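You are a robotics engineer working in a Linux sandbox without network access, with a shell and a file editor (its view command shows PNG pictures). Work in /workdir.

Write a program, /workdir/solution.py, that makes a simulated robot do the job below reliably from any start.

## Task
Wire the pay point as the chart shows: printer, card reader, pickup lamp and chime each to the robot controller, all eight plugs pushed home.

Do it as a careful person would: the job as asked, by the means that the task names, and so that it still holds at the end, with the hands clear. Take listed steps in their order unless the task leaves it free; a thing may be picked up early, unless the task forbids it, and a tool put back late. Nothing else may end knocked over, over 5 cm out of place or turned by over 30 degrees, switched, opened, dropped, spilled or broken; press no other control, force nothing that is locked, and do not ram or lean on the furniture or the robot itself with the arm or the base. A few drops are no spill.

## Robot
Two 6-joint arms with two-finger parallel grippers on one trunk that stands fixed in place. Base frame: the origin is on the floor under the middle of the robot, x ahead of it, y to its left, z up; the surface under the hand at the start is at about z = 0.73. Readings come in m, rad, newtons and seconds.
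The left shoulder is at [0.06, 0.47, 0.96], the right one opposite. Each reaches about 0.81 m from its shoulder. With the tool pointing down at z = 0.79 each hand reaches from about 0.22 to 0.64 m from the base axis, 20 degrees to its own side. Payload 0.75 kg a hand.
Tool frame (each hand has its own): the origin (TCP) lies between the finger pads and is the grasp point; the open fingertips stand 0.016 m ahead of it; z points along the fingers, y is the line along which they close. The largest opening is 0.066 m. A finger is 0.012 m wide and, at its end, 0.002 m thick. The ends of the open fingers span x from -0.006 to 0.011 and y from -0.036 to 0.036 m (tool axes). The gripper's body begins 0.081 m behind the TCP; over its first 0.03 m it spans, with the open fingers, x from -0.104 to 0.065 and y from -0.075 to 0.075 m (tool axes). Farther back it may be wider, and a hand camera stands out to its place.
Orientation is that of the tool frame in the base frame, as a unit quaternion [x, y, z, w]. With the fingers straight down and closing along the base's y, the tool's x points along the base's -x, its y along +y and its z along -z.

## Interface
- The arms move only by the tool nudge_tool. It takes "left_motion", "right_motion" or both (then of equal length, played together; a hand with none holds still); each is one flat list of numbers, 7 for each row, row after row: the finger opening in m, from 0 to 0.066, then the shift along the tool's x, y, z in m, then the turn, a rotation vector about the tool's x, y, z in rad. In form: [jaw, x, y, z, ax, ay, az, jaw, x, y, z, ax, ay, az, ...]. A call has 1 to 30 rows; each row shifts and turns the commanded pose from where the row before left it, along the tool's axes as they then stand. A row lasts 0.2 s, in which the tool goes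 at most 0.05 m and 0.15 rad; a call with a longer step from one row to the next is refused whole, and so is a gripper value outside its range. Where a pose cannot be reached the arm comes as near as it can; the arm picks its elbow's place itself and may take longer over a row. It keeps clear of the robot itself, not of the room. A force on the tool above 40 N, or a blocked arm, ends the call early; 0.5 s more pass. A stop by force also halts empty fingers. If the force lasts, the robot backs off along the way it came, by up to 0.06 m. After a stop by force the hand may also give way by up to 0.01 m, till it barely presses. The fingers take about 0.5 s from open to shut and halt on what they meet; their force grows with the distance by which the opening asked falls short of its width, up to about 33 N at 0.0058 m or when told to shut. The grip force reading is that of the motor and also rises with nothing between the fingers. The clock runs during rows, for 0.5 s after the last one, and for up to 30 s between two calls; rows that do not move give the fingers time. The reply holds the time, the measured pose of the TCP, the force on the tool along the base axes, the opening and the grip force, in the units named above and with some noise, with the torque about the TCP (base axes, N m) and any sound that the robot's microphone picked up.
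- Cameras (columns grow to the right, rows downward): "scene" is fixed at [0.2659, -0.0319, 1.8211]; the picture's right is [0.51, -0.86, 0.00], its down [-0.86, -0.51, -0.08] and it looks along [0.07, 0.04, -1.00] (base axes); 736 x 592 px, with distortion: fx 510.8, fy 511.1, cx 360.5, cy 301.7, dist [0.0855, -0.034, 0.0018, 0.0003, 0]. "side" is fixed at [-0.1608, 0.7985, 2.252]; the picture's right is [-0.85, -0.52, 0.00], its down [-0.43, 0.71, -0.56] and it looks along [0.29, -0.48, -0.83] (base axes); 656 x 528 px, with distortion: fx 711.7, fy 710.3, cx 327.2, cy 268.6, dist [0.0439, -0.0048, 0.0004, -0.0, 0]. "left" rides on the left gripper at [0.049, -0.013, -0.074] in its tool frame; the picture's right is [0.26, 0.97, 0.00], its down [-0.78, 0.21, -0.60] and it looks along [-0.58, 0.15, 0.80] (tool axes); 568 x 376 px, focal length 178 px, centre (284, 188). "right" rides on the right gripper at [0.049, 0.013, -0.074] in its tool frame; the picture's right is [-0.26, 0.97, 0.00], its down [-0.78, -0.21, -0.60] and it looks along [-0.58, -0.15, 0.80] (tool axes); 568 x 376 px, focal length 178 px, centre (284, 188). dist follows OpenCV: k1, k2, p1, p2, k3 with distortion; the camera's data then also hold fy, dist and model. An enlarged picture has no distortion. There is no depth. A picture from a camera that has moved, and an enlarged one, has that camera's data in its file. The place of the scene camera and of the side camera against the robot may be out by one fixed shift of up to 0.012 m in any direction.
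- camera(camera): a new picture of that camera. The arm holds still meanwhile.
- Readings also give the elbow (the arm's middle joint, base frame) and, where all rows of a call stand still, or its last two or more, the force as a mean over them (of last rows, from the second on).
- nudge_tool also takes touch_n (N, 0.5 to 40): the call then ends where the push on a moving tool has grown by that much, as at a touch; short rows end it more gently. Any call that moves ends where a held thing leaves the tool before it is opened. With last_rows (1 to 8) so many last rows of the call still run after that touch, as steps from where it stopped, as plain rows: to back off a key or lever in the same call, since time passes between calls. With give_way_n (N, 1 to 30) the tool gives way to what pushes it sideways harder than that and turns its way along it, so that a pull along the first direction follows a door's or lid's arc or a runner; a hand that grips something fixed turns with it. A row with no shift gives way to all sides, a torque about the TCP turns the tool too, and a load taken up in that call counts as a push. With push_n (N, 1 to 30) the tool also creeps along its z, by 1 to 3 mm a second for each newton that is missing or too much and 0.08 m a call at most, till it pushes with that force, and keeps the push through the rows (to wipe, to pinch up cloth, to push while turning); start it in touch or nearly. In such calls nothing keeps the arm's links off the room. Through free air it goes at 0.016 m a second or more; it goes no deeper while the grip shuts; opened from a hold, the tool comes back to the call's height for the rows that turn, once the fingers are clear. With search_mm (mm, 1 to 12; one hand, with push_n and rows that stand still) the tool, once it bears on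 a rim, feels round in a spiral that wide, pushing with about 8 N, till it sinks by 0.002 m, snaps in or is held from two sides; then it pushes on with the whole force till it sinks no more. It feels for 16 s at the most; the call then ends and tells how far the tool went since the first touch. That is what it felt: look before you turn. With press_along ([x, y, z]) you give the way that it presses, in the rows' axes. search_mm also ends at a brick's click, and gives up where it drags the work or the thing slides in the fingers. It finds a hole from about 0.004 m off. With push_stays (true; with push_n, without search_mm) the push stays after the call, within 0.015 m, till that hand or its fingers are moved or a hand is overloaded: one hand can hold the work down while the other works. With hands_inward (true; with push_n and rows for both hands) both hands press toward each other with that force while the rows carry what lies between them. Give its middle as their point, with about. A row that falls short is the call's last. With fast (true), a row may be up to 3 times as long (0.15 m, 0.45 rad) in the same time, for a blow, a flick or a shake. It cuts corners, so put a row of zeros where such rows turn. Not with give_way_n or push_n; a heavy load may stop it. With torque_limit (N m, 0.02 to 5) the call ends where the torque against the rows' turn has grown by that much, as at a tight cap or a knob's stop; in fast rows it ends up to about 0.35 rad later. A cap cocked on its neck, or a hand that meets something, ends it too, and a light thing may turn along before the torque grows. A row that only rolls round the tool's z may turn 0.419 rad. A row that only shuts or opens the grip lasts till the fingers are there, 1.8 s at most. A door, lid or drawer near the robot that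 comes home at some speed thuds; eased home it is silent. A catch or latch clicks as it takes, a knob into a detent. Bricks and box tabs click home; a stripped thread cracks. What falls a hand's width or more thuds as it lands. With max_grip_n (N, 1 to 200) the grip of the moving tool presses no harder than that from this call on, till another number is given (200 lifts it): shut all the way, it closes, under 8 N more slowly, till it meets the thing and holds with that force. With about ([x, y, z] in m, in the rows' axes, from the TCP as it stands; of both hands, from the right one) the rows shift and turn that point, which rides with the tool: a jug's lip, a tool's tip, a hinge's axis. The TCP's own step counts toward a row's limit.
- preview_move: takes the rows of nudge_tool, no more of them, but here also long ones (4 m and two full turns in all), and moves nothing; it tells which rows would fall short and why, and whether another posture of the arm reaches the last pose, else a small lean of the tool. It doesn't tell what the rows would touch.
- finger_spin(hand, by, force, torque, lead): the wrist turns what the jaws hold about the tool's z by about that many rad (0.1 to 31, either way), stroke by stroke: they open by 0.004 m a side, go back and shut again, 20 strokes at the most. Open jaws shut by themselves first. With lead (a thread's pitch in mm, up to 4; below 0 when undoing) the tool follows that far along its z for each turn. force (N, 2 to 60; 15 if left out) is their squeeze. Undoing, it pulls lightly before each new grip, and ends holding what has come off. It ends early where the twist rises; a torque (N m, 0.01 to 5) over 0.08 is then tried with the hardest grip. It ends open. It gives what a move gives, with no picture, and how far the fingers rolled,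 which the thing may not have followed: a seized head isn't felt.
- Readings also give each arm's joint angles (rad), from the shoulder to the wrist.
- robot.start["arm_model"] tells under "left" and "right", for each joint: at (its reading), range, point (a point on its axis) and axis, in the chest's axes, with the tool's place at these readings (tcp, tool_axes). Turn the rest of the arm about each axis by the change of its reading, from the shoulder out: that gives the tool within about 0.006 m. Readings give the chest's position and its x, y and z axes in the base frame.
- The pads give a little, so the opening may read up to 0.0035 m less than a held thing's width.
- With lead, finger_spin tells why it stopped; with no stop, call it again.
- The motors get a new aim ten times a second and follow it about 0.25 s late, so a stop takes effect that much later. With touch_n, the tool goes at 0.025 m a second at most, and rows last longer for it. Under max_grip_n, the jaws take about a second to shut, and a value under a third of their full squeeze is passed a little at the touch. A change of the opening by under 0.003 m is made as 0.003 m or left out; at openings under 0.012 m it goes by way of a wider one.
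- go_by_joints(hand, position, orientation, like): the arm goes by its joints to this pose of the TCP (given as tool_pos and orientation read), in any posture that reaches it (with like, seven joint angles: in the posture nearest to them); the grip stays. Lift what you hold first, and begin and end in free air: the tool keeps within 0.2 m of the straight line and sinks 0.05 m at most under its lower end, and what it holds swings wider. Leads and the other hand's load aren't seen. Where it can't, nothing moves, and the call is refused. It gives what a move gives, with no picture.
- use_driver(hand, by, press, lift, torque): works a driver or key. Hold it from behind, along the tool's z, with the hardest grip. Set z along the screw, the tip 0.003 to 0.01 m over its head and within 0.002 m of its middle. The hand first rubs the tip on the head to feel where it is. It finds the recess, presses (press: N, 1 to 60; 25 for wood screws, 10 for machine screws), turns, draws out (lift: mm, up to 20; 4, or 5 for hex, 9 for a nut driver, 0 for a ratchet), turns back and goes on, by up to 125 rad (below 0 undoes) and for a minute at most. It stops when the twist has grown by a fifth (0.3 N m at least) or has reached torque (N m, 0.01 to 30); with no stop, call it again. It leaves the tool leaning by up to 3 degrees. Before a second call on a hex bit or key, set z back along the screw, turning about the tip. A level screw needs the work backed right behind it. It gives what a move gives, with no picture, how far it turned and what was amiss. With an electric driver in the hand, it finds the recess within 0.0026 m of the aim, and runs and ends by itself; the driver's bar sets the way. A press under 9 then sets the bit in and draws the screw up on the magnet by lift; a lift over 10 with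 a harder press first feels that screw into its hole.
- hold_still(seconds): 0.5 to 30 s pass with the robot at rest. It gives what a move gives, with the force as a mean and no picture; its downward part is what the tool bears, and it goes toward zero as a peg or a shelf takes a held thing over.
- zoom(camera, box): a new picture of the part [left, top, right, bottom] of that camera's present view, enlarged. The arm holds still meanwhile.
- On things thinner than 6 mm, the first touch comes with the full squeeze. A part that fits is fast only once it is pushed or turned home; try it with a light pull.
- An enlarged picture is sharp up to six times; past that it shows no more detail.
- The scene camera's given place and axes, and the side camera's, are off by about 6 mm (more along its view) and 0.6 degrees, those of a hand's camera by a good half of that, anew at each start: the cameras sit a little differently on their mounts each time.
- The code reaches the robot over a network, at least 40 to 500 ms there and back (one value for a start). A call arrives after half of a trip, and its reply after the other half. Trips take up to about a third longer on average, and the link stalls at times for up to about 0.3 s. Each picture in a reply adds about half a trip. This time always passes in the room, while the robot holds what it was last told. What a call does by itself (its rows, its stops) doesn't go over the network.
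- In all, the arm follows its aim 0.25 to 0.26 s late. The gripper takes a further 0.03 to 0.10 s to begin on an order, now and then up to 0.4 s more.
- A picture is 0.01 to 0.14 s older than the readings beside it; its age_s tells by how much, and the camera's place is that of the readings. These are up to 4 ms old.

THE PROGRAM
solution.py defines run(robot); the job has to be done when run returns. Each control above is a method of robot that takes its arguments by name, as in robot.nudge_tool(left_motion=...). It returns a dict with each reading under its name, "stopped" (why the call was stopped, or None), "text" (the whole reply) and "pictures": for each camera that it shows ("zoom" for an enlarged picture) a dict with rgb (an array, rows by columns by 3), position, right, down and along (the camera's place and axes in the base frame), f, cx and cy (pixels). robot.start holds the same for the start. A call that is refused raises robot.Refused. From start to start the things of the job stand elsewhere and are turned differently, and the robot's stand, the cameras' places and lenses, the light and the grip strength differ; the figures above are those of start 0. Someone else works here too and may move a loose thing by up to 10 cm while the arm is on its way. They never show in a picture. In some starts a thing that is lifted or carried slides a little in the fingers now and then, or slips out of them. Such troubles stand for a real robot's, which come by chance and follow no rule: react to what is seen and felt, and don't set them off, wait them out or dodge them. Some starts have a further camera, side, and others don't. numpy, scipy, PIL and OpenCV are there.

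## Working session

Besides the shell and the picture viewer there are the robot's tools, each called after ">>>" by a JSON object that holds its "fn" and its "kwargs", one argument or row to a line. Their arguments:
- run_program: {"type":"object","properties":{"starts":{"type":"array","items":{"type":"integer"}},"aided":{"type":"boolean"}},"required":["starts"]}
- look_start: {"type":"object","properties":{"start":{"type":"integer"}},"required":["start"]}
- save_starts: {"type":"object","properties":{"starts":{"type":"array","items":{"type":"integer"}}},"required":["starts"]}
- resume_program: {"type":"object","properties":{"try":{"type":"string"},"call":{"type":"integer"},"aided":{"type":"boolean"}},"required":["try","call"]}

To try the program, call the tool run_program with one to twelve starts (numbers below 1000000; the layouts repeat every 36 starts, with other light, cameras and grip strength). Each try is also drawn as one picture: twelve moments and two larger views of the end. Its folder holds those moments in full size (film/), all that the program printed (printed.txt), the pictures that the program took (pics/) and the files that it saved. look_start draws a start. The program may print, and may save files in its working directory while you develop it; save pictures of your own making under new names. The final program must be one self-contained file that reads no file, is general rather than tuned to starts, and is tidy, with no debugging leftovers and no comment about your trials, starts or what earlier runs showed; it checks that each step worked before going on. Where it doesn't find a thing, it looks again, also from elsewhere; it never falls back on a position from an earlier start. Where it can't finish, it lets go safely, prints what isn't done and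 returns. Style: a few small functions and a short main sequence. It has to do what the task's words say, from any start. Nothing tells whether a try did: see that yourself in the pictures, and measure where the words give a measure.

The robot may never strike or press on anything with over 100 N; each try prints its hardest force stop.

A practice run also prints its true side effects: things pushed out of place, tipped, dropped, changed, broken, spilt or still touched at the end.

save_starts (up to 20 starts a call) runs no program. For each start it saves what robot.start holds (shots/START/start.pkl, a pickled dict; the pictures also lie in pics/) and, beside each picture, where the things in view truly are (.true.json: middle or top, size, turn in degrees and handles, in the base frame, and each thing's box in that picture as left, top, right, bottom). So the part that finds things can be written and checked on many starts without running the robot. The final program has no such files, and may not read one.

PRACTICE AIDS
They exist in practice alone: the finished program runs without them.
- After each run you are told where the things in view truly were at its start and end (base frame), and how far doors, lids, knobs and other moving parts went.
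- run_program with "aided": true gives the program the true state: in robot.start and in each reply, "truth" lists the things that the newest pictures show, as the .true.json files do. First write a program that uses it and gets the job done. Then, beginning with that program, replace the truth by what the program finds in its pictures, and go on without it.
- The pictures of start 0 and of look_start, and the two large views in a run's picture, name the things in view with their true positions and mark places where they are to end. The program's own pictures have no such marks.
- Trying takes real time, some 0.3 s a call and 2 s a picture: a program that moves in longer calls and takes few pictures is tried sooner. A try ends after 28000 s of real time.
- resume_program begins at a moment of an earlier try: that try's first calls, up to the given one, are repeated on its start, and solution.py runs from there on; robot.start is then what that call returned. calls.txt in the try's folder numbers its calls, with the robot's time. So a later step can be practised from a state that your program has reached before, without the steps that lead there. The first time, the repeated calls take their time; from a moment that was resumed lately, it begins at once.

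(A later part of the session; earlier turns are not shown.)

```bash
cd /workdir && cat src/d_arm.py
```

```text
# ---------------------------------------------------------------- the arms

ROW_GUESS = np.array([0.55, -0.04, 0.73])
# What an arm learns about itself, with the spread it starts from.
JOINT, ROW, MOUNT, SLACK = slice(0, 6), slice(6, 12), slice(12, 18), slice(18, 24)
SPREAD = np.r_[[0.05] * 6, 0.04, 0.08, 0.01, 0.002, 0.002, 0.03, [0.005] * 3, [0.006] * 3, [0.0008] * 3, [0.003] * 3]
# How far a joint's command can turn back before friction lets the joint follow (rad).
PLAY = np.array([0.02, 0.03, 0.025, 0.02, 0.02, 0.02])
STIFFNESS = np.array([90, 230, 220, 50, 115, 40])
OPEN = 0.066


def hand_pose(place, heading, tilt):
    """The tool with its fingers leaning by tilt from straight down toward heading."""
    return frame(place, Z * heading) @ frame(turn=Y * (np.pi - tilt))


def finger(side, jaw, length=14):
    """The wedge at a finger's end, in the tool's frame."""
    corners = np.array([corner for d in (0, length) for corner in (
        [7.5 + 0.18 * d, 0.09 * d, 16 - d], [7.5 + 0.19 * d, 1.6 + 0.47 * d, 16 - d], [-2.55 - 0.34 * d, 0.09 * d, 16 - d])])
    return (corners * MM + Y * jaw / 2) * [1, side, 1]


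def fit_fingers(view, mount):
    """The shift of the camera on the hand that puts the open fingers where they show, or None."""
    def edges(shift):
        view.pose = frame(shift) @ mount
        points, normals = map(np.concatenate, zip(*(outline(view, finger(side, OPEN), np.eye(4), 80) for side in (-1, 1))))
        return points[points[:, 2] > 0.003], normals[points[:, 2] > 0.003]

    light = np.minimum(cv2.GaussianBlur(view.grey, (0, 0), 1), np.median(view.grey[:100]))
    soft, (points, normals) = cv2.GaussianBlur(light, (0, 0), 3), edges(np.zeros(3))
    shifts = np.mgrid[-16:17, -16:17, -16:17].reshape(3, -1).T[::2] * MM
    pixels = view.project(points - shifts[:, None])
    shift = shifts[(sample(soft, pixels + 4 * normals) - sample(soft, pixels - 4 * normals)).sum(1).argmax()]
    for reach in (10, 6, 3):
        points, normals = edges(shift)
        pixels, steps = view.project(points), np.arange(-reach, reach + 0.1, 0.5)
        along, strength = strongest(np.gradient(sample(light, pixels[:, None] + normals[:, None] * steps[:, None]), axis=1), steps)
        good, pixels = (strength > 4) & view.sees(points), pixels + normals * along[:, None]

        def errors(trial):
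            return ((view.project(points, frame(trial) @ mount) - pixels) * normals).sum(1)[good] * 6 / reach

        shift = estimate(errors, shift, np.eye(3) * 0.005 ** 2)[0]
    return shift if (abs(errors(shift)) < 2).sum() > 0.6 * len(points) else None


class Arm:
    """One arm with its camera. It moves in the row's frame and learns how its readings err."""
    USED = [0, 1, 3, 4, 5, 6]

    def __init__(self, robot, side, faces):
        self.robot, self.side, self.faces, self.sign = robot, side, faces, 1 if side == "left" else -1
        start, model = robot.start, robot.start["arm_model"][side]
        chest = frame(start["chest position"], Rotation.from_matrix(np.transpose(start["chest axes"])).as_rotvec())
        self.zero, self.limits = np.array(model["at"])[self.USED], np.array(model["range"])[self.USED]
        self.points = carry(chest, np.array(model["point"])[self.USED])
        self.axes = np.array(model["axis"])[self.USED] @ chest[:3, :3].T
        self.axes /= norm(self.axes, axis=1)[:, None]
        self.rest = chest @ frame(model["tcp"], Rotation.from_matrix(np.transpose(model["tool_axes"])).as_rotvec())
        self.belief, self.cov = np.zeros(len(SPREAD)), np.diag(SPREAD ** 2)
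        self.jaw, self.heard, self.table = OPEN, set(), None
        self.read(start)
        self.mount = inv(self.chain(self.q)[0]) @ View(start["pictures"][side]).pose
        self.located_at = self.q

    @property
    def middle(self):
        """Where the robot's middle is along the row."""
        return -ROW_GUESS[1] - self.belief[ROW][1]

    def chain(self, q):
        """The tool's pose in the base frame as the motors have it, and its Jacobian."""
        pose, axes, points = np.eye(4), np.empty((6, 3)), np.empty((6, 3))
        for i, (axis, point, angle) in enumerate(zip(self.axes, self.points, q - self.zero)):
            axes[i], points[i] = pose[:3, :3] @ axis, carry(pose, point)
            joint = frame(turn=axis * angle)
            joint[:3, 3] = point - joint[:3, :3] @ point
            pose = pose @ joint
        pose = pose @ self.rest
        return pose, np.r_[np.cross(axes, pose[:3, 3] - points).T, axes.T]

    def unchain(self, pose, q):
        """The joint angles near q that give this pose in the base frame, or None."""
        for _ in range(40):
            now, jacobian = self.chain(q)
            error = (step(now, pose).reshape(2, 3) @ now[:3, :3].T).ravel()
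            if abs(error).max() < 1e-5:
                return q
            change = np.linalg.solve(jacobian.T @ jacobian + 1e-6 * np.eye(6), jacobian.T @ error)
            q = q + change * min(1, 0.3 / abs(change).max())
        return None

    def tool(self, q=None, belief=None):
        """Where the tool truly is."""
        q, belief = self.q if q is None else q, self.belief if belief is None else belief
        return inv(frame(ROW_GUESS) @ offset(belief[ROW])) @ self.chain(q + belief[JOINT])[0] @ offset(belief[SLACK])

    def eye(self, q=None, belief=None):
        belief = self.belief if belief is None else belief
        return self.tool(q, belief) @ offset(belief[MOUNT]) @ self.mount

    def joints(self, pose):
        """The joint angles, with the wrist bent the usual way, that truly put the tool at pose, or None."""
        target = frame(ROW_GUESS) @ offset(self.belief[ROW]) @ pose @ inv(offset(self.belief[SLACK]))
        q = self.unchain(target, np.array([0.7, 0.4, 1.8, 0, 0.9, 0.7]))
        if q is None:
            return None
        if q[4] < 0:
            q = q + [0, 0, 0, np.pi, -2 * q[4], np.pi]
        q = (q - self.belief[JOINT] + np.pi) % (2 * np.pi) - np.pi
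        return q if ((q > self.limits[:, 0] + 0.06) & (q < self.limits[:, 1] - 0.06)).all() else None

    def read(self, reply):
        def reading(name):
            return np.array(reply[f"{self.side}_{name}"])

        q = reading("joint angles")[self.USED]
        pose, jacobian = self.chain(q)
        miss = step(pose, frame(reading("tool_pos"), Rotation.from_quat(reading("orientation")).as_rotvec()))
        weights = np.r_[[1 / 0.0001] * 3, [1 / 0.001] * 3]
        rows = np.r_[jacobian * weights[:, None], np.eye(6) / 0.0008]
        self.q = q + np.linalg.lstsq(rows, np.r_[(miss.reshape(2, 3) @ pose[:3, :3].T).ravel() * weights, [0] * 6], rcond=None)[0]
        self.width, self.wrench, self.reply = float(reading("width")), np.r_[reading("ft_force"), reading("torque")], reply

    def play(self, path, **options):
        """Shifts the command as the tool would move through these joint angles; False if it was stopped."""
        poses = [self.chain(q)[0] for q in [self.q, *path]]
        rows = [[self.jaw, *step(a, b)] for a, b in zip(poses, poses[1:])]
        for first in range(0, len(rows), 30):
            motion = {f"{self.side}_motion": np.ravel(rows[first:first + 30]).tolist()}
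            try:
                self.read(self.robot.nudge_tool(**motion, **options))
            except self.robot.Refused as refusal:
                raise Trouble(f"a move was refused: {refusal}")
            self.heard.update(sound for sound in ("snap", "pop") if sound in self.reply["text"])
            if self.reply["stopped"]:
                return False
        return True

    def glide(self, goal, stride=0.035, rest=1):
        """Takes the tool along a straight line toward these joint angles. Friction may leave it short."""
        start, end = self.chain(self.q)[0][:3, 3], self.chain(goal)[0][:3, 3]
        turn = abs(goal - self.q)
        path = []
        count = int(max(norm(end - start), (turn.sum() + turn[3:].max()) / 7.5, turn.sum() / 3.8 * (stride > 0.02)) / stride) + 1
        for share in np.arange(1, count + 1) / count:
            q = self.q + (goal - self.q) * share
            for _ in range(3):
                pose, jacobian = self.chain(q)
                arm, miss = jacobian[:3, :3], start + (end - start) * share - pose[:3, 3]
                q[:3] += np.linalg.solve(arm.T @ arm + 1e-3 * np.eye(3), arm.T @ miss)
            path.append(q)
        if not self.play(path + path[-1:] * rest):
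            raise Trouble(f"the {self.side} hand was stopped: {self.reply['stopped']}")

    def angles(self, pose):
        q = self.joints(pose)
        if q is None:
            raise Trouble(f"the {self.side} hand cannot reach {pose[:3, 3].round(2)}")
        return q

    def go(self, pose, stride=0.035):
        """Moves through free air to about pose, or nearer the middle of its range if that suits the arm ill."""
        ease = np.array([-0.12, self.middle + 0.22 * self.sign, pose[2, 3]]) - pose[:3, 3]
        for _ in range(10):
            goal = self.joints(pose)
            if goal is not None and goal[2] > 0.35 and goal[4] > 0.18:
                break
            pose = frame(0.01 * ease / norm(ease)) @ pose
        goal = self.angles(pose)
        for _ in range(3):
            self.glide(goal, stride)
            if norm((self.tool() - pose)[:3, 3]) < 0.008:
                break

    def senses(self, pose, way):
        """The sense in which each joint turns as the tool comes to pose along way."""
        return np.where(self.angles(pose) > self.angles(frame(-0.01 * way) @ pose), 1, -1)

    def near(self, pose, short, stride=0.02):
        """Moves to pose but for this share of each joint's play, so that no joint will have to turn back."""
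        self.glide(self.angles(pose) - short * PLAY, stride)

    def press(self, pose, force, point):
        """Bends the soft joints so that the tool, once at pose, pushes with just this force through point."""
        axes = offset(self.belief[ROW])[:3, :3]
        wrench = np.r_[axes @ force, axes @ np.cross(point - self.tool()[:3, 3], force)]
        torques = self.chain(self.q + self.belief[JOINT])[1].T @ wrench + self.chain(self.q)[1].T @ self.wrench
        self.glide(self.angles(pose) + torques / STIFFNESS, 0.004, 3)

    def grip(self, jaw, **options):
        self.jaw = jaw
        self.play([self.q] * 3, **options)

    def look(self, point, times):
        """A picture round a point, enlarged so many times."""
        whole = View(self.robot.start["pictures"][self.side])
        size = np.array(whole.grey.shape[::-1])
        half = size / times / 2
        middle = np.clip(whole.project(point, self.eye()), half, size - half)
        box = np.r_[middle - half, middle + half].round().astype(int).tolist()
        view = View(self.robot.zoom(camera=self.side, box=box)["pictures"]["zoom"])
        q = self.unchain(view.pose @ inv(self.mount), self.q)
        view.q = self.q if q is None else q
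        view.pose, view.table = self.eye(view.q), self.table
        view.hidden = [carry(self.tool(view.q), finger(side, self.width + 0.001, 75)) for side in (-self.sign, self.sign)]
        return view

    def find_fingers(self):
        """Learns how the camera sits on the hand from the outline of the open fingers."""
        self.grip(OPEN)
        view = self.look(carry(self.tool(), Z * 0.012), 2.3)
        self.mount = inv(self.chain(self.q)[0]) @ self.chain(view.q)[0] @ self.mount
        self.table = np.median(view.rgb[:len(view.rgb) // 3].reshape(-1, 3), 0)
        shift = fit_fingers(view, self.mount)
        if shift is not None:
            self.belief[MOUNT][:3] = shift
            self.cov[MOUNT, MOUNT] = np.diag(np.r_[[0.0002] * 3, [0.006] * 3] ** 2)
        return shift is not None

    def locate(self, view):
        """Corrects the belief by the lettering in a picture; False if too little of it shows."""
        keep = np.ones(len(SPREAD))
        keep[SLACK] = np.exp(-norm(view.q - self.located_at) / 0.5)
        mean, cov = self.belief * keep, self.cov * np.outer(keep, keep) + np.diag(SPREAD ** 2 * (1.01 - keep ** 2) * (np.arange(24) >= 18))

        def fit(found, noise, guess):
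            result = estimate(lambda b: (view.project(found[:, :3], self.eye(view.q, b)) - found[:, 3:]).ravel() / noise, mean, cov, guess)
            view.pose = self.eye(view.q, result[0])
            return result

        lost = self.cov[ROW, ROW][1, 1] > 0.04 ** 2
        afar = norm(view.q - self.located_at) > 0.3
        best, known = (0, []), self.eye(view.q, mean)
        middle = np.array([0, known[1, 3], 0.04])
        for scale, roll in [(s, r) for s in (0.85, 1, 1.18) for r in (-0.07, 0, 0.07)] if lost else [(1, 0)] * int(afar):
            view.pose = frame(middle, X * roll) @ frame((known[:3, 3] - middle) * scale - known[:3, 3]) @ known
            best = max(best, self.faces.search(view, (150, 60) if lost else (20, 20)), key=lambda result: result[0])
        view.pose, belief = known, mean
        if len(best[1]) >= 2:
            belief = fit(best[1], 6, mean)[0]
        for reach in (3, 1.2, 0.8):
            found = self.faces.match(view, reach)
            if len(found) < (15 if lost else 3 if afar else 1):
                view.pose = self.eye(view.q)
                return False
            belief, spread = fit(found, 0.5, belief)
        self.belief, self.cov, self.located_at = belief, spread, view.q
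        return True
```

```bash
cd /workdir && cat src/f_forecast.py src/g_plan.py
```

```text
# ---------------------------------------------------------------- looking ahead

# The length of a cable, and the longest way that it spans with some slack to spare.
CABLE, SPAN = 0.36, 0.29
# A lead is pictured by its two ends, the left one first: each is a plug's (x, y, heading).
HOMES = [tuple((0, SOCKETS[socket][0] * MM, 0) for socket in lead.sockets) for lead in LEADS]
# Leads whose sockets alternate: they cross in the end anyway.
NEIGHBOURS = {BLUE, WHITE}, {GREEN, RED}


def end_of(plug):
    return plug[0, 3], plug[1, 3], heading(plug)


def is_home(end):
    return any(end in homes for homes in HOMES)


def lying(lead, end):
    return frame([*end[:2], lead.height / 2], Z * end[2])


@lru_cache(4096)
def behind(end, length=0.042):
    """A point on a plug's axis; unless told otherwise, where the cable leaves it."""
    return np.array([end[0] - length * np.cos(end[2]), end[1] - length * np.sin(end[2])])


@lru_cache(4096)
def course(a, b):
    """Points along the way that a lead is likely to take between two ends."""
    bow, t = 0.58 * np.sqrt(max(CABLE ** 2 - norm(behind(a) - behind(b)) ** 2, 0)), np.linspace(0, 1, 40)[:, None]
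    knots = behind(a), behind((*behind(a), a[2] / 2), bow), behind((*behind(b), b[2] / 2), bow), behind(b)
    cable = sum(share * t ** i * (1 - t) ** (3 - i) * knot for i, (share, knot) in enumerate(zip((1, 3, 3, 1), knots)))
    return np.r_[[behind(a, 0), behind(a, 0.02)], cable, [behind(b, 0.02), behind(b, 0)]]


@lru_cache(4096)
def follow(ends, side, goal):
    """A lead's ends once one is at goal and has dragged the other along, and how much that loops or strains it."""
    other = ends[1 - side]
    gap, fixed = behind(goal) - behind(other), is_home(other)
    excess = max(norm(gap) - SPAN, 0)
    if excess and not fixed:
        turn = np.interp(excess, [0, 0.03], [other[2], -0.85 * np.sign(gap[1])])
        other = *(behind(other) + gap * excess / norm(gap) - behind((0, 0, turn))), turn
    looped = np.interp(-gap[1] if side else gap[1], [-0.02, 0.06], [5, 0])
    return (other, goal) if side else (goal, other), looped + excess * (40 if fixed else 1.5)


@lru_cache(4096)
def meeting(ends, after, theirs):
    """As a lead moves: which of its ends pass another lead's, how many of those its bend sweeps, and whether they part."""
    bends = [np.float32([(1, pair[0][1]), *course(*pair), (1, pair[1][1])]) for pair in (ends, after)]
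    within = [[cv2.pointPolygonTest(bend, behind(end, 0.015), False) > 0 for bend in bends] for end in theirs if not is_home(end)]
    before, after, theirs = ([behind(end)[1] for end in pair] for pair in (ends, after, theirs))
    passing = [any((old - y) * (new - y) < 0 for y in theirs) for old, new in zip(before, after)]
    return passing, within.count([True, False]), min(after) > max(theirs) or max(after) < min(theirs)


class Forecast:
    """Reckons how much the leads will be in each other's way, whichever plug is moved next.

    A layout holds the ends of all leads; a pile holds pairs of leads, of which the first lies on the second.
    """

    def __init__(self, scene, plugs):
        self.scene, self.pile = scene, scene.pile()
        self.layout = tuple(tuple(end_of(plugs[socket]) if socket in plugs else end for socket, end in zip(lead.sockets, homes))
                            for lead, homes in zip(LEADS, HOMES))
        self.covers, self.rests = {}, {}

    def cover(self, lead, end, other, theirs):
        """How likely it is that another lead is in the way of gripping a plug."""
        if (lead, end, theirs) not in self.covers:
            gap = norm(course(*theirs) - behind(end, 0.015), axis=1).min()
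            self.covers[lead, end, theirs] = (self.scene.covered(lead, lying(lead, end), others=[other]) if theirs in self.layout
                                              else np.interp(gap, [0.018, 0.04, 0.07], [1, 0.2, 0]))
        return self.covers[lead, end, theirs]

    def move(self, layout, pile, index, side, goal):
        """The cost of bringing one end to goal, and of all the wiring after that."""
        lead, ends = LEADS[index], layout[index]
        after, cost = follow(ends, side, goal)
        for other, theirs in zip(LEADS, layout):
            if other is not lead:
                passing, swept, apart = meeting(ends, after, theirs)
                cost += 2 * self.cover(lead, ends[side], other, theirs) + 0.7 * swept
                # A plug that is carried over a lead which lies on its own cable hooks the two together.
                if (other, lead) in pile:
                    cost += (0.4 if {lead, other} in NEIGHBOURS else 4) * (passing[side] + 0.25 * passing[1 - side])
                if apart:
                    pile = pile - {(lead, other), (other, lead)}
                elif passing[side]:
                    pile = pile | {(lead, other)}
        return cost + self.rest((*layout[:index], after, *layout[index + 1:]), pile)

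    def rest(self, layout, pile):
        """The cost of plugging in all loose ends in the best order."""
        if (layout, pile) not in self.rests:
            self.rests[layout, pile] = min((self.move(layout, pile, index, side, goal) for index, homes in enumerate(HOMES)
                                            for side, goal in enumerate(homes) if layout[index][side] != goal), default=0)
        return self.rests[layout, pile]

    def regret(self, lead, socket, pose=None):
        """What it adds to the cost if the plug for this socket goes to pose, or else home, right now."""
        index, side = LEADS.index(lead), lead.sockets.index(socket)
        goal = HOMES[index][side] if pose is None else end_of(pose)
        return self.move(self.layout, self.pile, index, side, goal) - self.rest(self.layout, self.pile)


# ---------------------------------------------------------------- what to do next

# How far the fingers may lean forward, on a plug and on a cable.
TILTS, UPRIGHT = np.radians([10, 16, 22, 26, 32, 38]), np.radians([6, 20])


def hand_points(jaw):
    """Points round the fingers and on the front of the gripper's body."""
    cuts = [finger(side, jaw, length)[3:] for side in (-1, 1) for length in (0, 7, 15, 25, 40, 60, 80, 97)]
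    fingers = [grid(*np.linspace(cut.min(0), cut.max(0), 3).T[:2], cut[:1, 2]) for cut in cuts]
    return np.concatenate([*fingers, grid(np.linspace(-104, 65, 6), np.linspace(-75, 75, 5), [-81]) * MM])


def tilts_for(lead):
    """The tilts for plugging in; the white plug's outline is clear only with its tip hidden behind it."""
    return TILTS[4:] if lead is WHITE else TILTS[2:]


def tail(plug):
    return behind(end_of(plug))


class Wiring:
    """What is plugged in so far, and the choice of the next step."""

    def __init__(self, arms):
        self.arms, self.scene, self.loose, self.forecast = arms, None, {}, None
        self.plugged, self.tugged, self.tries, self.dice = {}, [], Counter(), np.random.default_rng(0)

    def missing(self):
        return [socket for socket in SOCKETS if socket not in self.plugged or self.plugged[socket][0, 3] < -0.003]

    def use(self, arm):
        """Gets the other arm out of this one's way."""
        for other in self.arms:
            if other is not arm and (other.tool()[1, 3] - other.middle) * other.sign < 0.36:
                other.go(lookout(other, 0.4))
        return arm

    def overlook(self, sides):
        """Pictures of the table from both hands, each time from slightly different places."""
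        for arm in sorted(self.arms, key=lambda arm: abs(arm.tool()[1, 3] - arm.middle)):
            self.use(arm).jaw = OPEN
            for side in sides:
                arm.go(frame(self.dice.uniform(-0.025, 0.025, 3)) @ lookout(arm, side))
                view = arm.look([-0.12, arm.middle + 0.88 * side * arm.sign, 0], 1.8)
                arm.locate(view)
                yield view

    def miscounted(self):
        return [lead for lead in LEADS if len(self.scene.plugs[lead]) + len(self.plugged.keys() & lead.sockets) != 2]

    def survey(self):
        """Finds the plugs; where they do not add up, looks at the sockets and at the table again from elsewhere."""
        self.scene = self.forecast = None
        views = list(self.overlook([0.13, 0.4]))
        self.scene = Scene(views)
        self.check_all(self.miscounted())
        if self.miscounted():
            self.scene = Scene([*views, *self.overlook([0.25])])

    def check(self, lead, socket):
        arm = max(self.arms, key=lambda arm: (home(socket)[1, 3] - arm.middle) * arm.sign)
        plug = inspect(self.use(arm), lead, socket)
        self.plugged.pop(socket, None)
        if plug is not None:
            self.plugged[socket] = plug

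    def check_all(self, leads=LEADS):
        pairs = [(lead, socket) for lead in leads for socket in lead.sockets if self.tries["plug", socket]]
        for lead, socket in sorted(pairs, key=lambda pair: SOCKETS[pair[1]]):
            self.check(lead, socket)

    def strain(self, arm, lead, plug, tilt):
        """How ill it suits an arm to hold a plug so; infinite if it cannot, or would hit something."""
        pose = astride(lead, plug, tilt)
        points = carry(pose, hand_points(lead.width + SPARE))
        plugs = [other[:3, 3] + [[-0.045, -0.008, -0.008], [0, 0.008, 0.008]]
                 for other in self.plugged.values() if norm((other - plug)[:3, 3]) > 0.02]
        if any(((points > low - 0.005) & (points < high + 0.005)).all(1).any() for low, high in [*BOXES, CHART, *plugs]):
            return np.inf
        q = arm.joints(pose)
        if q is None or q[2] < 0.45 or q[4] < 0.2 or abs(q[3]) > 2.2:
            return np.inf
        return max(0.9 - q[2], 0) + 2 * max(0.35 - q[4], 0) + 0.5 * max(abs(q[3]) - 1.2, 0) + 0.3 * tilt

    def easiest(self, lead, plugs, tilts=TILTS):
        """The least strain, with its arm and tilt, of taking a plug at the first pose and holding it at the last."""
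        weights = [0.3] * (len(plugs) - 1) + [1]
        return min(((sum(weight * self.strain(arm, lead, plug, tilt) for weight, plug in zip(weights, plugs)), arm, tilt)
                    for arm in self.arms for tilt in tilts), key=lambda way: way[0])

    def share_out(self):
        """Tells the plugs on the table their sockets, so that no cable crosses itself."""
        self.loose = {}
        for lead in LEADS:
            free = [socket for socket in lead.sockets if socket not in self.plugged]
            plugs = sorted(self.scene.plugs[lead][:len(free)], key=lambda plug: -tail(plug)[1])
            if len(plugs) < len(free):
                free.sort(key=lambda socket: sum(abs(home(socket) - plug)[1, 3] for plug in plugs))
            self.loose.update(zip(free, plugs))
        self.forecast = Forecast(self.scene, self.loose)

    def detour(self, lead, plug, socket):
        """The strain that it adds if the hand which takes a plug where it lies also has to plug it in."""
        direct, best = (self.easiest(lead, poses, tilts_for(lead))[0] for poses in ([plug, home(socket)], [home(socket)]))
        return direct - best if direct < np.inf else np.inf

    def parking(self, lead, socket):
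        """The best spot to lay a plug down on the way to its socket, with its cost."""
        plug, ideal, best = self.loose[socket], np.array([-0.13, home(socket)[1, 3], lead.height / 2]), (np.inf, None)
        places = ideal + grid([-0.07, -0.035, 0, 0.035], np.arange(-0.12, 0.13, 0.03), [0])
        spots = [frame(place) for place in places if norm(place - plug[:3, 3]) > 0.05]
        costs = [self.forecast.regret(lead, socket, spot) + 3 * self.scene.covered(lead, spot, -50, 15) + 2 * norm(spot[:3, 3] - ideal)
                 for spot in spots]
        for cost, spot in sorted(zip(costs, spots), key=lambda way: way[0]):
            if cost < best[0]:
                cost += 0.5 * self.easiest(lead, [plug, spot])[0] + min(self.detour(lead, spot, socket) * 1.5, 1)
                best = min(best, (cost, spot), key=lambda way: way[0])
        return best

    def options(self, lead, socket):
        """The steps that would get a socket its plug: cost, name and action."""
        plug, draw_out = self.loose.get(socket), partial(self.draw_out, lead, socket)
        if socket in self.plugged:
            yield -4, "push", partial(self.connect, push_again, lead, self.plugged[socket], socket)
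        elif plug is None:
            yield 0.5 if self.plugged.keys() & lead.sockets else -2, "fetch", draw_out
        elif self.easiest(lead, [plug])[0] == np.inf:
            yield -3, "free", draw_out
        else:
            direct = self.detour(lead, plug, socket) < (np.inf if self.tries["move", socket] else 0.5)
            cost, spot = self.parking(lead, socket)
            move, covered = cost + (0.5 if direct else -0.2), self.scene.covered(lead, plug)
            plug_now = self.forecast.regret(lead, socket) if direct else np.inf
            yield plug_now + 0.6 * covered, "plug", partial(self.connect, plug_in, lead, plug, socket)
            yield move + 0.6 * covered, "move", partial(self.park, lead, plug, spot)
            yield min(plug_now, move, 3) + 1.8 * (not covered), "free", draw_out

    def connect(self, action, lead, plug, socket):
        _, arm, tilt = self.easiest(lead, [plug, home(socket)], tilts_for(lead))
        action(self.use(arm), lead, plug, tilt, socket)
        self.check(lead, socket)

    def park(self, lead, plug, spot):
        _, arm, tilt = self.easiest(lead, [plug, spot])
        relay(self.use(arm), lead, plug, tilt, spot)

    def holds(self, lead, plug, partners):
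        """Where the lead's cable can be gripped: bare stretches first, near the plug or else far from its partner."""
        def rank(spot):
            ends = [-norm(spot[:2, 3] - tail(partner)) for partner in partners] if plug is None else [norm(spot[:2, 3] - tail(plug))]
            tried = sum(norm((spot - other)[:3, 3]) < 0.025 for other in self.tugged)
            return sum(ends) + 2 * max(spot[0, 3] + 0.06, 0) + 0.1 * tried

        spots = sorted(self.scene.cable(lead), key=rank)[:180:3]
        return sorted(spots, key=partial(self.scene.covered, lead))

    def draw_out(self, lead, socket):
        """Draws a plug that is hidden, covered or hard to get at into the open by its cable."""
        plug, mate = self.loose.get(socket), lead.sockets[socket == lead.sockets[0]]
        partners = [plugs[mate] for plugs in (self.loose, self.plugged) if mate in plugs]
        for spot in self.holds(lead, plug, partners):
            if self.easiest(lead, [spot], UPRIGHT)[0] == np.inf:
                continue
            end = frame([spot[0, 3] + 0.09, *spot[1:3, 3]]) if plug is None else plug
            leash = max(CABLE - 0.05 - norm(spot[:2, 3] - tail(end)), norm(spot[:2, 3] - tail(home(mate))))
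            ways = []
            for shift in grid([0, -0.04, -0.08, -0.12], [-0.06, 0, 0.06], [0])[np.arange(12) != 1]:
                way, after = [frame(shift * share) @ spot for share in (0.25, 0.5, 0.75, 1)], frame(shift) @ end
                strain, arm, tilt = self.easiest(lead, [spot, way[1], way[3]], UPRIGHT)
                taut = mate in self.plugged and norm(way[3][:2, 3] - tail(home(mate))) > leash
                if strain < np.inf and not taut and way[3][0, 3] > -0.28:
                    cost = (0.4 * sum(self.scene.covered(lead, pose) for pose in way) + self.scene.covered(lead, after, -35, 10)
                            + 0.6 * self.forecast.regret(lead, socket, after) + min(self.easiest(lead, [after])[0], 2)
                            + 5 * abs(after[0, 3] + 0.11) + 4 * abs(shift[1]) + 0.2 * self.dice.random())
                    ways.append((cost, arm, tilt, shift))
            if ways:
                _, arm, tilt, shift = min(ways, key=lambda way: way[0])
                self.tugged.append(spot)
                return tug(self.use(arm), astride(lead, spot, tilt), shift)
        raise Trouble(f"there is no stretch of the {lead.colour} cable to take it by")

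    def advance(self):
        """Looks over the table and takes the best next step."""
        self.survey()
        self.share_out()
        steps = [(cost + 0.7 * self.tries[name, socket], name, socket, action) for lead in LEADS for socket in lead.sockets
                 if socket in self.missing() for cost, name, action in self.options(lead, socket)]
        if steps:
            _, name, socket, action = min(steps, key=lambda option: option[0])
            self.tries[name, socket] += 1
            action()


def lookout(arm, side):
    """A pose high over the table, so far to the arm's side of the robot's middle."""
    return hand_pose([-0.2, arm.middle + side * arm.sign, 0.35], -0.25 * arm.sign, 0.03)


def calibrate(arm):
    """Learns how the camera sits on the hand and where the devices are."""
    for x, y in ((-0.22, 0.25), (-0.26, 0.15), (-0.2, 0.35)):
        arm.go(hand_pose([x, y * arm.sign, 0.16], 0, 0))
        if arm.find_fingers():
            break
    seen = 0
    for x, y, z in ((-0.17, 0.25, 0.17), (-0.14, 0.1, 0.12), (-0.17, 0.18, 0.14), (-0.2, 0.3, 0.15), (-0.2, 0.1, 0.15)):
        arm.go(hand_pose([x, y * arm.sign, z], 0, 0.65))
        seen += arm.locate(arm.look([0, y * arm.sign, 0.035], 2))
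        if seen == 2:
            return
    raise Trouble(f"the {arm.side} camera does not find the devices")


def run(robot):
    faces = Faces()
    wiring = Wiring([Arm(robot, side, faces) for side in ("left", "right")])
    try:
        for arm in wiring.arms:
            calibrate(wiring.use(arm))
    except Trouble as trouble:
        return print(f"Nothing is wired: {trouble}.")
    for _ in range(40):
        try:
            wiring.advance()
            if not wiring.missing():
                wiring.check_all()
        except Trouble as trouble:
            print(f"Starting over with this step: {trouble}.")
            for arm in wiring.arms:
                if arm.tool()[2, 3] < 0.2:
                    give_up(arm)
        if not wiring.missing():
            break
    for arm in wiring.arms:
        with suppress(Trouble):
            arm.go(lookout(arm, 0.4))
    print(f"Not plugged in: {', '.join(wiring.missing())}." if wiring.missing() else "All eight plugs are home.")
```

```bash
cd /workdir && cat src/a_geometry.py src/b_lettering.py src/c_plugs.py
```

```text
"""Wires the pay point: each lead joins one device to the robot controller.

All places are in the row's frame: its origin is on the table under the middle of the
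controller's face, x runs into the faces, y to the left and z up.
"""
from collections import Counter
from contextlib import suppress
from functools import lru_cache, partial
from itertools import permutations

import cv2
import numpy as np
from numpy.linalg import inv, norm
from PIL import Image, ImageDraw, ImageFont
from scipy.optimize import least_squares
from scipy.spatial.transform import Rotation

MM = 0.001
X, Y, Z = np.eye(3)


class Trouble(Exception):
    """A step did not work."""


# ---------------------------------------------------------------- geometry

def frame(shift=(0, 0, 0), turn=(0, 0, 0)):
    pose = np.eye(4)
    pose[:3, :3], pose[:3, 3] = cv2.Rodrigues(np.array(turn, float))[0], shift
    return pose


def offset(six):
    return frame(six[:3], six[3:])


def step(a, b):
    """Shift and turn that lead from pose a to pose b, in a's axes."""
    rel = inv(a) @ b
    return np.r_[rel[:3, 3], Rotation.from_matrix(rel[:3, :3]).as_rotvec()]


def carry(pose, points):
    return np.asarray(points) @ pose[:3, :3].T + pose[:3, 3]


def estimate(errors, mean, cov, guess=None):
    """Updates a Gaussian belief by errors that are given in standard deviations, some of them wild."""
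    root = np.linalg.cholesky(cov)

    def residuals(u):
        e = errors(mean + root @ u)
        return np.r_[np.sign(e) * np.sqrt(4 * np.log1p(e * e / 4)), u]

    first = np.zeros(len(mean)) if guess is None else np.linalg.solve(root, guess - mean)
    fit = least_squares(residuals, first, xtol=1e-5, ftol=1e-4, max_nfev=40)
    return mean + root @ fit.x, root @ inv(fit.jac.T @ fit.jac) @ root.T


class View:
    """A picture with the pose of its camera."""

    def __init__(self, picture):
        self.rgb = picture["rgb"].astype(np.float32)
        self.grey = self.rgb.mean(2)
        axes = Rotation.from_matrix(np.transpose([picture[k] for k in ("right", "down", "along")]))
        self.pose = frame(picture["position"], axes.as_rotvec())
        self.lens = np.array([[picture["f"], 0, picture["cx"]], [0, picture["f"], picture["cy"]], [0, 0, 1.0]])
        self.hidden = []

    def project(self, points, pose=None):
        rays = carry(inv(self.pose if pose is None else pose), points) @ self.lens.T
        return rays[..., :2] / np.maximum(rays[..., 2:], 1e-6)

    def sees(self, points):
        pixels = self.project(points)
        return ((pixels > 0) & (pixels < np.subtract(self.grey.shape[::-1], 1))).all(-1)

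    def flatten(self, image, corner, across, down, size, border=cv2.BORDER_CONSTANT):
        """The image as it lies on a plane, with the given steps from pixel to pixel."""
        warp = self.lens @ self.pose[:3, :3].T @ np.c_[across, down, corner - self.pose[:3, 3]]
        return cv2.warpPerspective(image, warp, size, flags=cv2.INTER_LINEAR | cv2.WARP_INVERSE_MAP, borderMode=border)


def sample(image, pixels):
    pixels = pixels.astype(np.float32)
    return cv2.remap(image, pixels[..., 0], pixels[..., 1], cv2.INTER_LINEAR, borderMode=cv2.BORDER_REPLICATE)


def outline(view, corners, pose, count):
    """Points along the silhouette of a convex solid, and their outward directions in the picture."""
    pixels = view.project(carry(pose, corners))
    hull = cv2.convexHull(pixels.astype(np.float32), returnPoints=False)[:, 0]
    hull = np.r_[hull, hull[0]]
    sides = np.diff(pixels[hull], axis=0)
    run = np.r_[0, np.cumsum(norm(sides, axis=1))]
    at = (np.arange(count) + 0.5) / count * run[-1]
    along = sides[np.searchsorted(run, at) - 1]
    points = np.transpose([np.interp(at, run, c) for c in corners[hull].T])
    return points, np.c_[along[:, 1], -along[:, 0]] / norm(along, axis=1)[:, None]


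def strongest(scores, steps):
    """Along each line of scores, the place of the highest and its value (0 at a line's end)."""
    rows, top = np.arange(len(scores)), np.clip(scores.argmax(1), 1, len(steps) - 2)
    a, b, c = (scores[rows, top + i] for i in (-1, 0, 1))
    return steps[top] + np.clip(summit(a, b, c), -1, 1) * (steps[1] - steps[0]), b * ((b >= a) & (b >= c))


# ---------------------------------------------------------------- the devices' faces

# Text, its middle (y, z) and letter height in mm, and its ink: light (1) or dark (-1).
LABELS = [("TICKET PRINTER", 324.05, 15.65, 7.83, 1), ("NET", 323.7, 60.4, 7.82, 1),
          ("CARD READER", 191.3, 15.65, 5.76, -1), ("DATA", 191.2, 60.35, 7.85, -1),
          ("ROBOT CONTROLLER", 0, 15.7, 8.54, 1), ("NET", 78.45, 60.45, 7.82, 1), ("PAY", 26.1, 60.3, 7.82, 1),
          ("LAMP", -26.2, 60.45, 7.82, 1), ("SOUND", -78.1, 60.45, 7.54, 1),
          ("PICKUP LAMP", -191.2, 15.65, 6.22, 1), ("POWER", -191.3, 60.35, 7.13, 1),
          ("CHIME", -317.15, 15.65, 8.56, 1), ("IN", -317.15, 60.4, 7.85, 1)]
# Advance, left edge and right edge of the letters, and kerning, where a capital is 1409 high.
TYPE = dict(A=(1479, 51, 1425), B=(1479, 137, 1386), C=(1479, 84, 1423), D=(1479, 137, 1393), E=(1366, 137, 1286),
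            H=(1479, 137, 1341), I=(569, 137, 432), K=(1479, 137, 1460), L=(1251, 137, 1188), M=(1706, 137, 1569),
            N=(1479, 137, 1341), O=(1593, 84, 1507), P=(1366, 137, 1296), R=(1479, 137, 1437), S=(1366, 59, 1286),
            T=(1251, 23, 1229), U=(1479, 123, 1353), W=(1933, 2, 1931), Y=(1366, 35, 1333))
KERNING = dict(AT=-152, TA=-152, PA=-152, AY=-188)
# Place along the row, width and height (0 if round) in mm, and how light the rim and the inside look.
SOCKETS = {"printer NET": (323.8, 13.2, 9.6, 1, -0.6), "reader DATA": (191.2, 13.4, 5.8, 0, -1),
           "controller NET": (78.6, 13.2, 9.6, 1, 0), "controller PAY": (26.2, 13.6, 6.1, 1, 0),
           "controller LAMP": (-26.2, 7.1, 0, 1, 0), "controller SOUND": (-78.6, 5.1, 0, 1, 0),
           "lamp POWER": (-191.3, 7.1, 0, 1, 0), "chime IN": (-317.2, 5.1, 0, 1, -0.6)}
SOCKET_HEIGHT = 42


def set_type(text, middle, height):
    """Each letter of a label with its middle and width."""
    pen, spans = 0, []
    for i, letter in enumerate(text):
        advance, left, right = TYPE.get(letter, (569, 0, 0))
        if right:
            spans.append((letter, pen + left, pen + right))
        pen += advance + KERNING.get(text[i:i + 2], 0)
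    scale, centre = height / 1409, (spans[0][1] + spans[-1][2]) / 2
    return [(letter, middle - ((a + b) / 2 - centre) * scale, (b - a) * scale) for letter, a, b in spans]


def glyph(letter):
    sheet = Image.new("L", (400, 400))
    ImageDraw.Draw(sheet).text((60, 60), letter, 255, ImageFont.load_default(200), stroke_width=5, stroke_fill=255)
    return cv2.GaussianBlur(np.pad(np.asarray(sheet.crop(sheet.getbbox()), np.float32) / 255, 8), (0, 0), 1.5)


class Faces:
    """A drawing of the lettering and the sockets, by which a camera finds its place."""
    GRAIN, LEFT, TOP = 0.2, 400, 79

    def __init__(self):
        y, z = np.meshgrid(self.LEFT - np.arange(4000) * self.GRAIN, self.TOP - np.arange(400) * self.GRAIN)
        self.drawing, self.marks, self.words = np.zeros(y.shape, np.float32), [], []
        for text, middle, level, height, ink in LABELS:
            letters = set_type(text, middle, height)
            for letter, at, width in letters:
                self.draw(glyph(letter) * ink, at, level, width, height * (1.03 if letter in "COS" else 1))
                self.marks.append((at, level, width + 1.6, height + 2.4))
            for part in np.array_split(np.array([l[1:] for l in letters]), max(1, round(len(letters) / 4))):
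                left, right = part[0] @ [1, 0.5], part[-1] @ [1, -0.5]
                self.words.append(((left + right) / 2, level, left - right + 3, height + 5))
        for at, width, height, rim, inside in SOCKETS.values():
            dy, dz = abs(y - at), abs(z - SOCKET_HEIGHT)
            out = np.maximum(dy - width / 2, dz - height / 2) if height else np.hypot(dy, dz) - width / 2
            self.drawing += rim * np.clip((0.45 - abs(out)) / self.GRAIN, 0, 1)
            self.drawing += inside * np.clip((0.1 - 0.3 * rim - out) / self.GRAIN, 0, 1)
            self.marks.append((at, SOCKET_HEIGHT, width + 3, (height or width) + 3))

    def draw(self, shape, y, z, width, height):
        size = np.array(shape.shape[::-1])
        scale = np.array([width, height]) / self.GRAIN / (size - 16)
        corner = np.array([self.LEFT - y, self.TOP - z]) / self.GRAIN - scale * (size - 1) / 2
        self.drawing += cv2.warpAffine(shape, np.c_[np.diag(scale), corner], self.drawing.shape[::-1])

    def likeness(self, view, mark, reach, grain):
        """How like a mark the picture is at each shift within reach (mm) of its expected place."""
        y, z, width, height = mark
        centre = np.array([0, y, z]) * MM
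        half, room = (np.array([width, height]) / 2 / grain).astype(int), (np.array(reach) / grain).astype(int) + 1
        detail = norm(view.project(centre + [Y * MM, Z * MM]) - view.project(centre), axis=1)
        blur = np.clip(np.hypot(0.7 / (detail + 1e-6), grain / 2), 0, 2) / self.GRAIN
        size = (2 * half * grain / self.GRAIN).astype(int) + 25
        patch = cv2.getRectSubPix(self.drawing, size, ((self.LEFT - y) / self.GRAIN, (self.TOP - z) / self.GRAIN))
        patch, scale = cv2.GaussianBlur(patch, (0, 0), blur[0], sigmaY=blur[1]), grain / self.GRAIN
        patch = cv2.warpAffine(patch, np.c_[np.eye(2) * scale, (size - 1) / 2 - scale * half], 2 * half + 1,
                               flags=cv2.INTER_LINEAR | cv2.WARP_INVERSE_MAP)
        seen = view.flatten(view.grey, centre + np.r_[0, half + room] * grain * MM, -Y * grain * MM, -Z * grain * MM,
                            2 * (half + room) + 1)
        grit = np.random.default_rng(0).normal(0, 1.5, seen.shape).astype(np.float32)
        return cv2.matchTemplate(seen + grit * (grain > 0.5), patch, cv2.TM_CCOEFF_NORMED)

    def search(self, view, reach):
        """The best common shift of all words: its score, and the words that agree with their pixels."""
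        words = [w for w in self.words if abs(w[0] * MM - view.pose[1, 3]) < 0.45]
        maps = [self.likeness(view, word, reach, 0.8) for word in words]
        votes = sum(cv2.dilate(np.maximum(m - 0.5, 0) ** 2, np.ones((13, 13))) for m in maps)
        _, score, _, best = cv2.minMaxLoc(cv2.blur(votes, (7, 7)))
        corner, found = np.maximum(np.array(best) - 10, 0), []
        for (y, z, _, _), like in zip(words, maps):
            _, value, _, at = cv2.minMaxLoc(like[corner[1]:corner[1] + 21, corner[0]:corner[0] + 21])
            shift = (corner + at - np.array(like.shape[::-1]) // 2) * 0.8
            if value > 0.6:
                found.append([0, y * MM, z * MM, *view.project(np.r_[0, [y, z] - shift] * MM)])
        return score, np.array(found)

    def match(self, view, reach):
        """The letters and sockets that show near their expected places, with their pixels."""
        grain, found, covered = max(0.2, reach / 8), [], shade(view, view.hidden)
        for y, z, width, height in self.marks:
            corners = np.array([[0, y + a * width, z + b * height] for a in (-.45, .45) for b in (-.45, .45)]) * MM
            if view.sees(corners).all() and not sample(covered, view.project(corners)[None]).any():
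                value, shift = peak(self.likeness(view, (y, z, width, height), (reach, reach), grain))
                if value > 0.7:
                    found.append([0, y * MM, z * MM, *view.project(np.r_[0, [y, z] - shift * grain] * MM)])
        return np.array(found)


def summit(a, b, c):
    """Where a parabola through three even samples tops out, from the middle one."""
    return 0.5 * (a - c) / np.minimum(a - 2 * b + c, -1e-9)


def peak(like):
    """A map's highest value and its place from the map's middle."""
    _, value, _, (i, j) = cv2.minMaxLoc(like)
    if not (0 < i < like.shape[1] - 1 and 0 < j < like.shape[0] - 1):
        return 0, np.zeros(2)
    place = [i + summit(*like[j, i - 1:i + 2]), j + summit(*like[j - 1:j + 2, i])]
    return value, place - np.array(like.shape[::-1]) // 2


# ---------------------------------------------------------------- the plugs

def solid(back, front, width, height, radius):
    """Points on a bar along x with rounded edges (mm); without height it is round."""
    turns = (np.arange(32) + 0.5) * np.pi / 16
    circle = np.c_[np.cos(turns), np.sin(turns)]
    core = np.sign(circle) * (np.array([width, height]) / 2 - radius) if height else circle * (width / 2 - radius)
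    return MM * np.concatenate([np.c_[np.full(32, end + way * radius * (np.sin(a) - 1)), core + circle * radius * np.cos(a)]
                                for end, way in ((back, -1), (front, 1)) for a in np.linspace(0, np.pi / 2, 4)])


class Lead:
    """A lead and its plugs. A plug's frame is on its axis where body and metal tip meet; x points forward."""

    def __init__(self, colour, body, tip, sockets):
        self.colour, self.sockets = colour, sockets
        self.length, self.width, self.height = 0.03, body[0] * MM, (body[1] or body[0]) * MM
        self.reach = tip[0] * MM
        self.body = solid(-30, 0, *body, 2) if body[1] else np.r_[solid(-30, -1, *body, 1), solid(-1, 0, *body, 0.05)]
        self.tip = solid(-1, tip[0] - 1, *tip[1:], 0.2)
        self.boot = np.r_[solid(-30, -29, 9, 0, 0.1), solid(-42, -30, 6, 0, 0.1)]

    def likeness(self, rgb, table):
        """From 0 to 1, how much each pixel has the lead's colour, given the table's."""
        tones = np.log(rgb + 10) - np.log(table + 10)
        r, g, b = np.moveaxis(tones, -1, 0)
        if self.colour == "white":
            hue = np.minimum((b - (r + g) / 2) / 0.08, 3 - np.ptp(tones, axis=-1) / 0.2)
            return np.clip(np.minimum(hue, (g + 0.7) / 0.25), 0, 1).astype(np.float32)
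        hue = dict(red=(r - np.maximum(g, b) - 0.25) / 0.6, green=(g - (r + b) / 2 - np.maximum(b - g, 0) * 2) / 0.5,
                   blue=(b - np.maximum(r, g) - 0.15) / 0.5)[self.colour]
        return np.clip(hue, 0, 1).astype(np.float32)

    def parts(self, inside, outside):
        """From 0 to 1, how much two samples of colour and likeness look like the two sides of a plug's outline."""
        change = inside - outside
        if self.colour == "white":
            return inside[..., 3] * np.clip(np.maximum(2 * change[..., 3], change[..., 2] / 15), 0, 1)
        return np.clip(2 * change[..., 3], 0, 1)


BLUE = Lead("blue", (15, 14), (13, 11.7, 8), ("printer NET", "controller NET"))
WHITE = Lead("white", (17, 12), (9, 12, 4.5), ("reader DATA", "controller PAY"))
GREEN = Lead("green", (12, 0), (14, 3.5, 0), ("controller SOUND", "chime IN"))
RED = Lead("red", (13, 0), (9.5, 5.5, 0), ("controller LAMP", "lamp POWER"))
LEADS = [BLUE, GREEN, WHITE, RED]


def shade(view, solids):
    """The pixels that these convex solids cover."""
    mask = np.zeros(view.grey.shape, np.uint8)
    for points in solids:
        cv2.fillConvexPoly(mask, cv2.convexHull(np.clip(view.project(points), -9999, 9999).round().astype(np.int32)), 1)
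    return mask


# How far a plug may be shifted and turned from where it is looked for, the likeliest case first.
LYING = np.array([[0.004, 0.004, 0.0007, 0.02, 0.02, 0.15], [0.005, 0.005, 0.002, 0.3, 0.12, 0.15]])
HELD = np.outer([0.07, 0.35, 1, 2.5], [0.003, 0.0005, 0.003, 0.01, 0.1, 0.01])
PLUGGED = np.array([[0.004, 0.0005, 0.0005, 0.02, 0.05, 0.07]])


def fit_plug(view, lead, pose, spread):
    """Draws a plug's pose to its outline in a picture; also gives the share of the outline that fits."""
    pixel = norm(pose[:3, 3] - view.pose[:3, 3]) / view.lens[0, 0]
    smooth = cv2.GaussianBlur(view.rgb, (0, 0), 0.8)
    layers, dice = np.dstack([smooth, lead.likeness(smooth, view.table)]), np.random.default_rng(0)

    def contrast(pixels, normals, gap):
        inside, outside = (sample(layers, pixels + normals * way * gap) for way in (-1, 1))
        return norm((inside - outside)[..., :3], axis=-1), lead.parts(inside, outside)

    def rim(now):
        points, normals = outline(view, lead.body, now, 120)
        covered = shade(view, [carry(now, lead.boot), *view.hidden[:1]])
        shown = (sample(covered, view.project(carry(now, points))[None] + normals * 2)[0] == 0) & view.sees(carry(now, points))
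        return points[shown], normals[shown]

    six = np.zeros(6)
    for width, gap in ((1.2, 1.2), (0.4, 0.7)):
        points, normals = rim(pose @ offset(six))
        if len(points) < 30:
            return pose, 0
        trials = six + dice.normal(size=(4000, 6)) * spread * width * (np.arange(4000) > 0)[:, None]
        moved = np.einsum("nij,mj->nmi", Rotation.from_rotvec(trials[:, 3:]).as_matrix(), points) + trials[:, None, :3]
        edge, parts = contrast(view.project(carry(pose, moved)), normals, max(1.5, gap * MM / pixel))
        six = trials[((np.minimum(edge / 20, 1) * parts).mean(1) - 0.005 * ((trials / spread) ** 2).sum(1)).argmax()]
    for reach in np.maximum(np.array([1.5, 1, 0.6]) * MM / pixel, 2.5):
        points, normals = rim(pose @ offset(six))
        if len(points) < 30:
            return pose, 0
        pixels, steps = view.project(carry(pose @ offset(six), points)), np.linspace(-reach, reach, 33)
        lines = pixels[:, None] + normals[:, None] * steps[:, None]
        scores = contrast(lines, normals[:, None], 1)[0] * contrast(lines, normals[:, None], max(1.5, 0.4 * MM / pixel))[1]
        along, strength = strongest(scores, steps)
        good, pixels = strength > 4, pixels + normals * along[:, None]

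        def errors(trial):
            return ((view.project(carry(pose @ offset(trial), points)) - pixels) * normals).sum(1)[good] * 3 / reach

        six = estimate(errors, np.zeros(6), np.diag(spread ** 2), six)[0]
    return pose @ offset(six), (abs(errors(six)) < 1.5).sum() / len(points)


def best_fit(view, lead, pose, spreads, least=0.55):
    """The plug's pose, or None; a wider spread is tried while the fit is poor, and has to fit clearly better."""
    plug, quality = None, least - 0.1
    for spread in spreads:
        if quality < 0.85:
            fit = fit_plug(view, lead, pose, spread)
            plug, quality = fit if fit[1] > quality + 0.1 else (plug, quality)
    return plug
```

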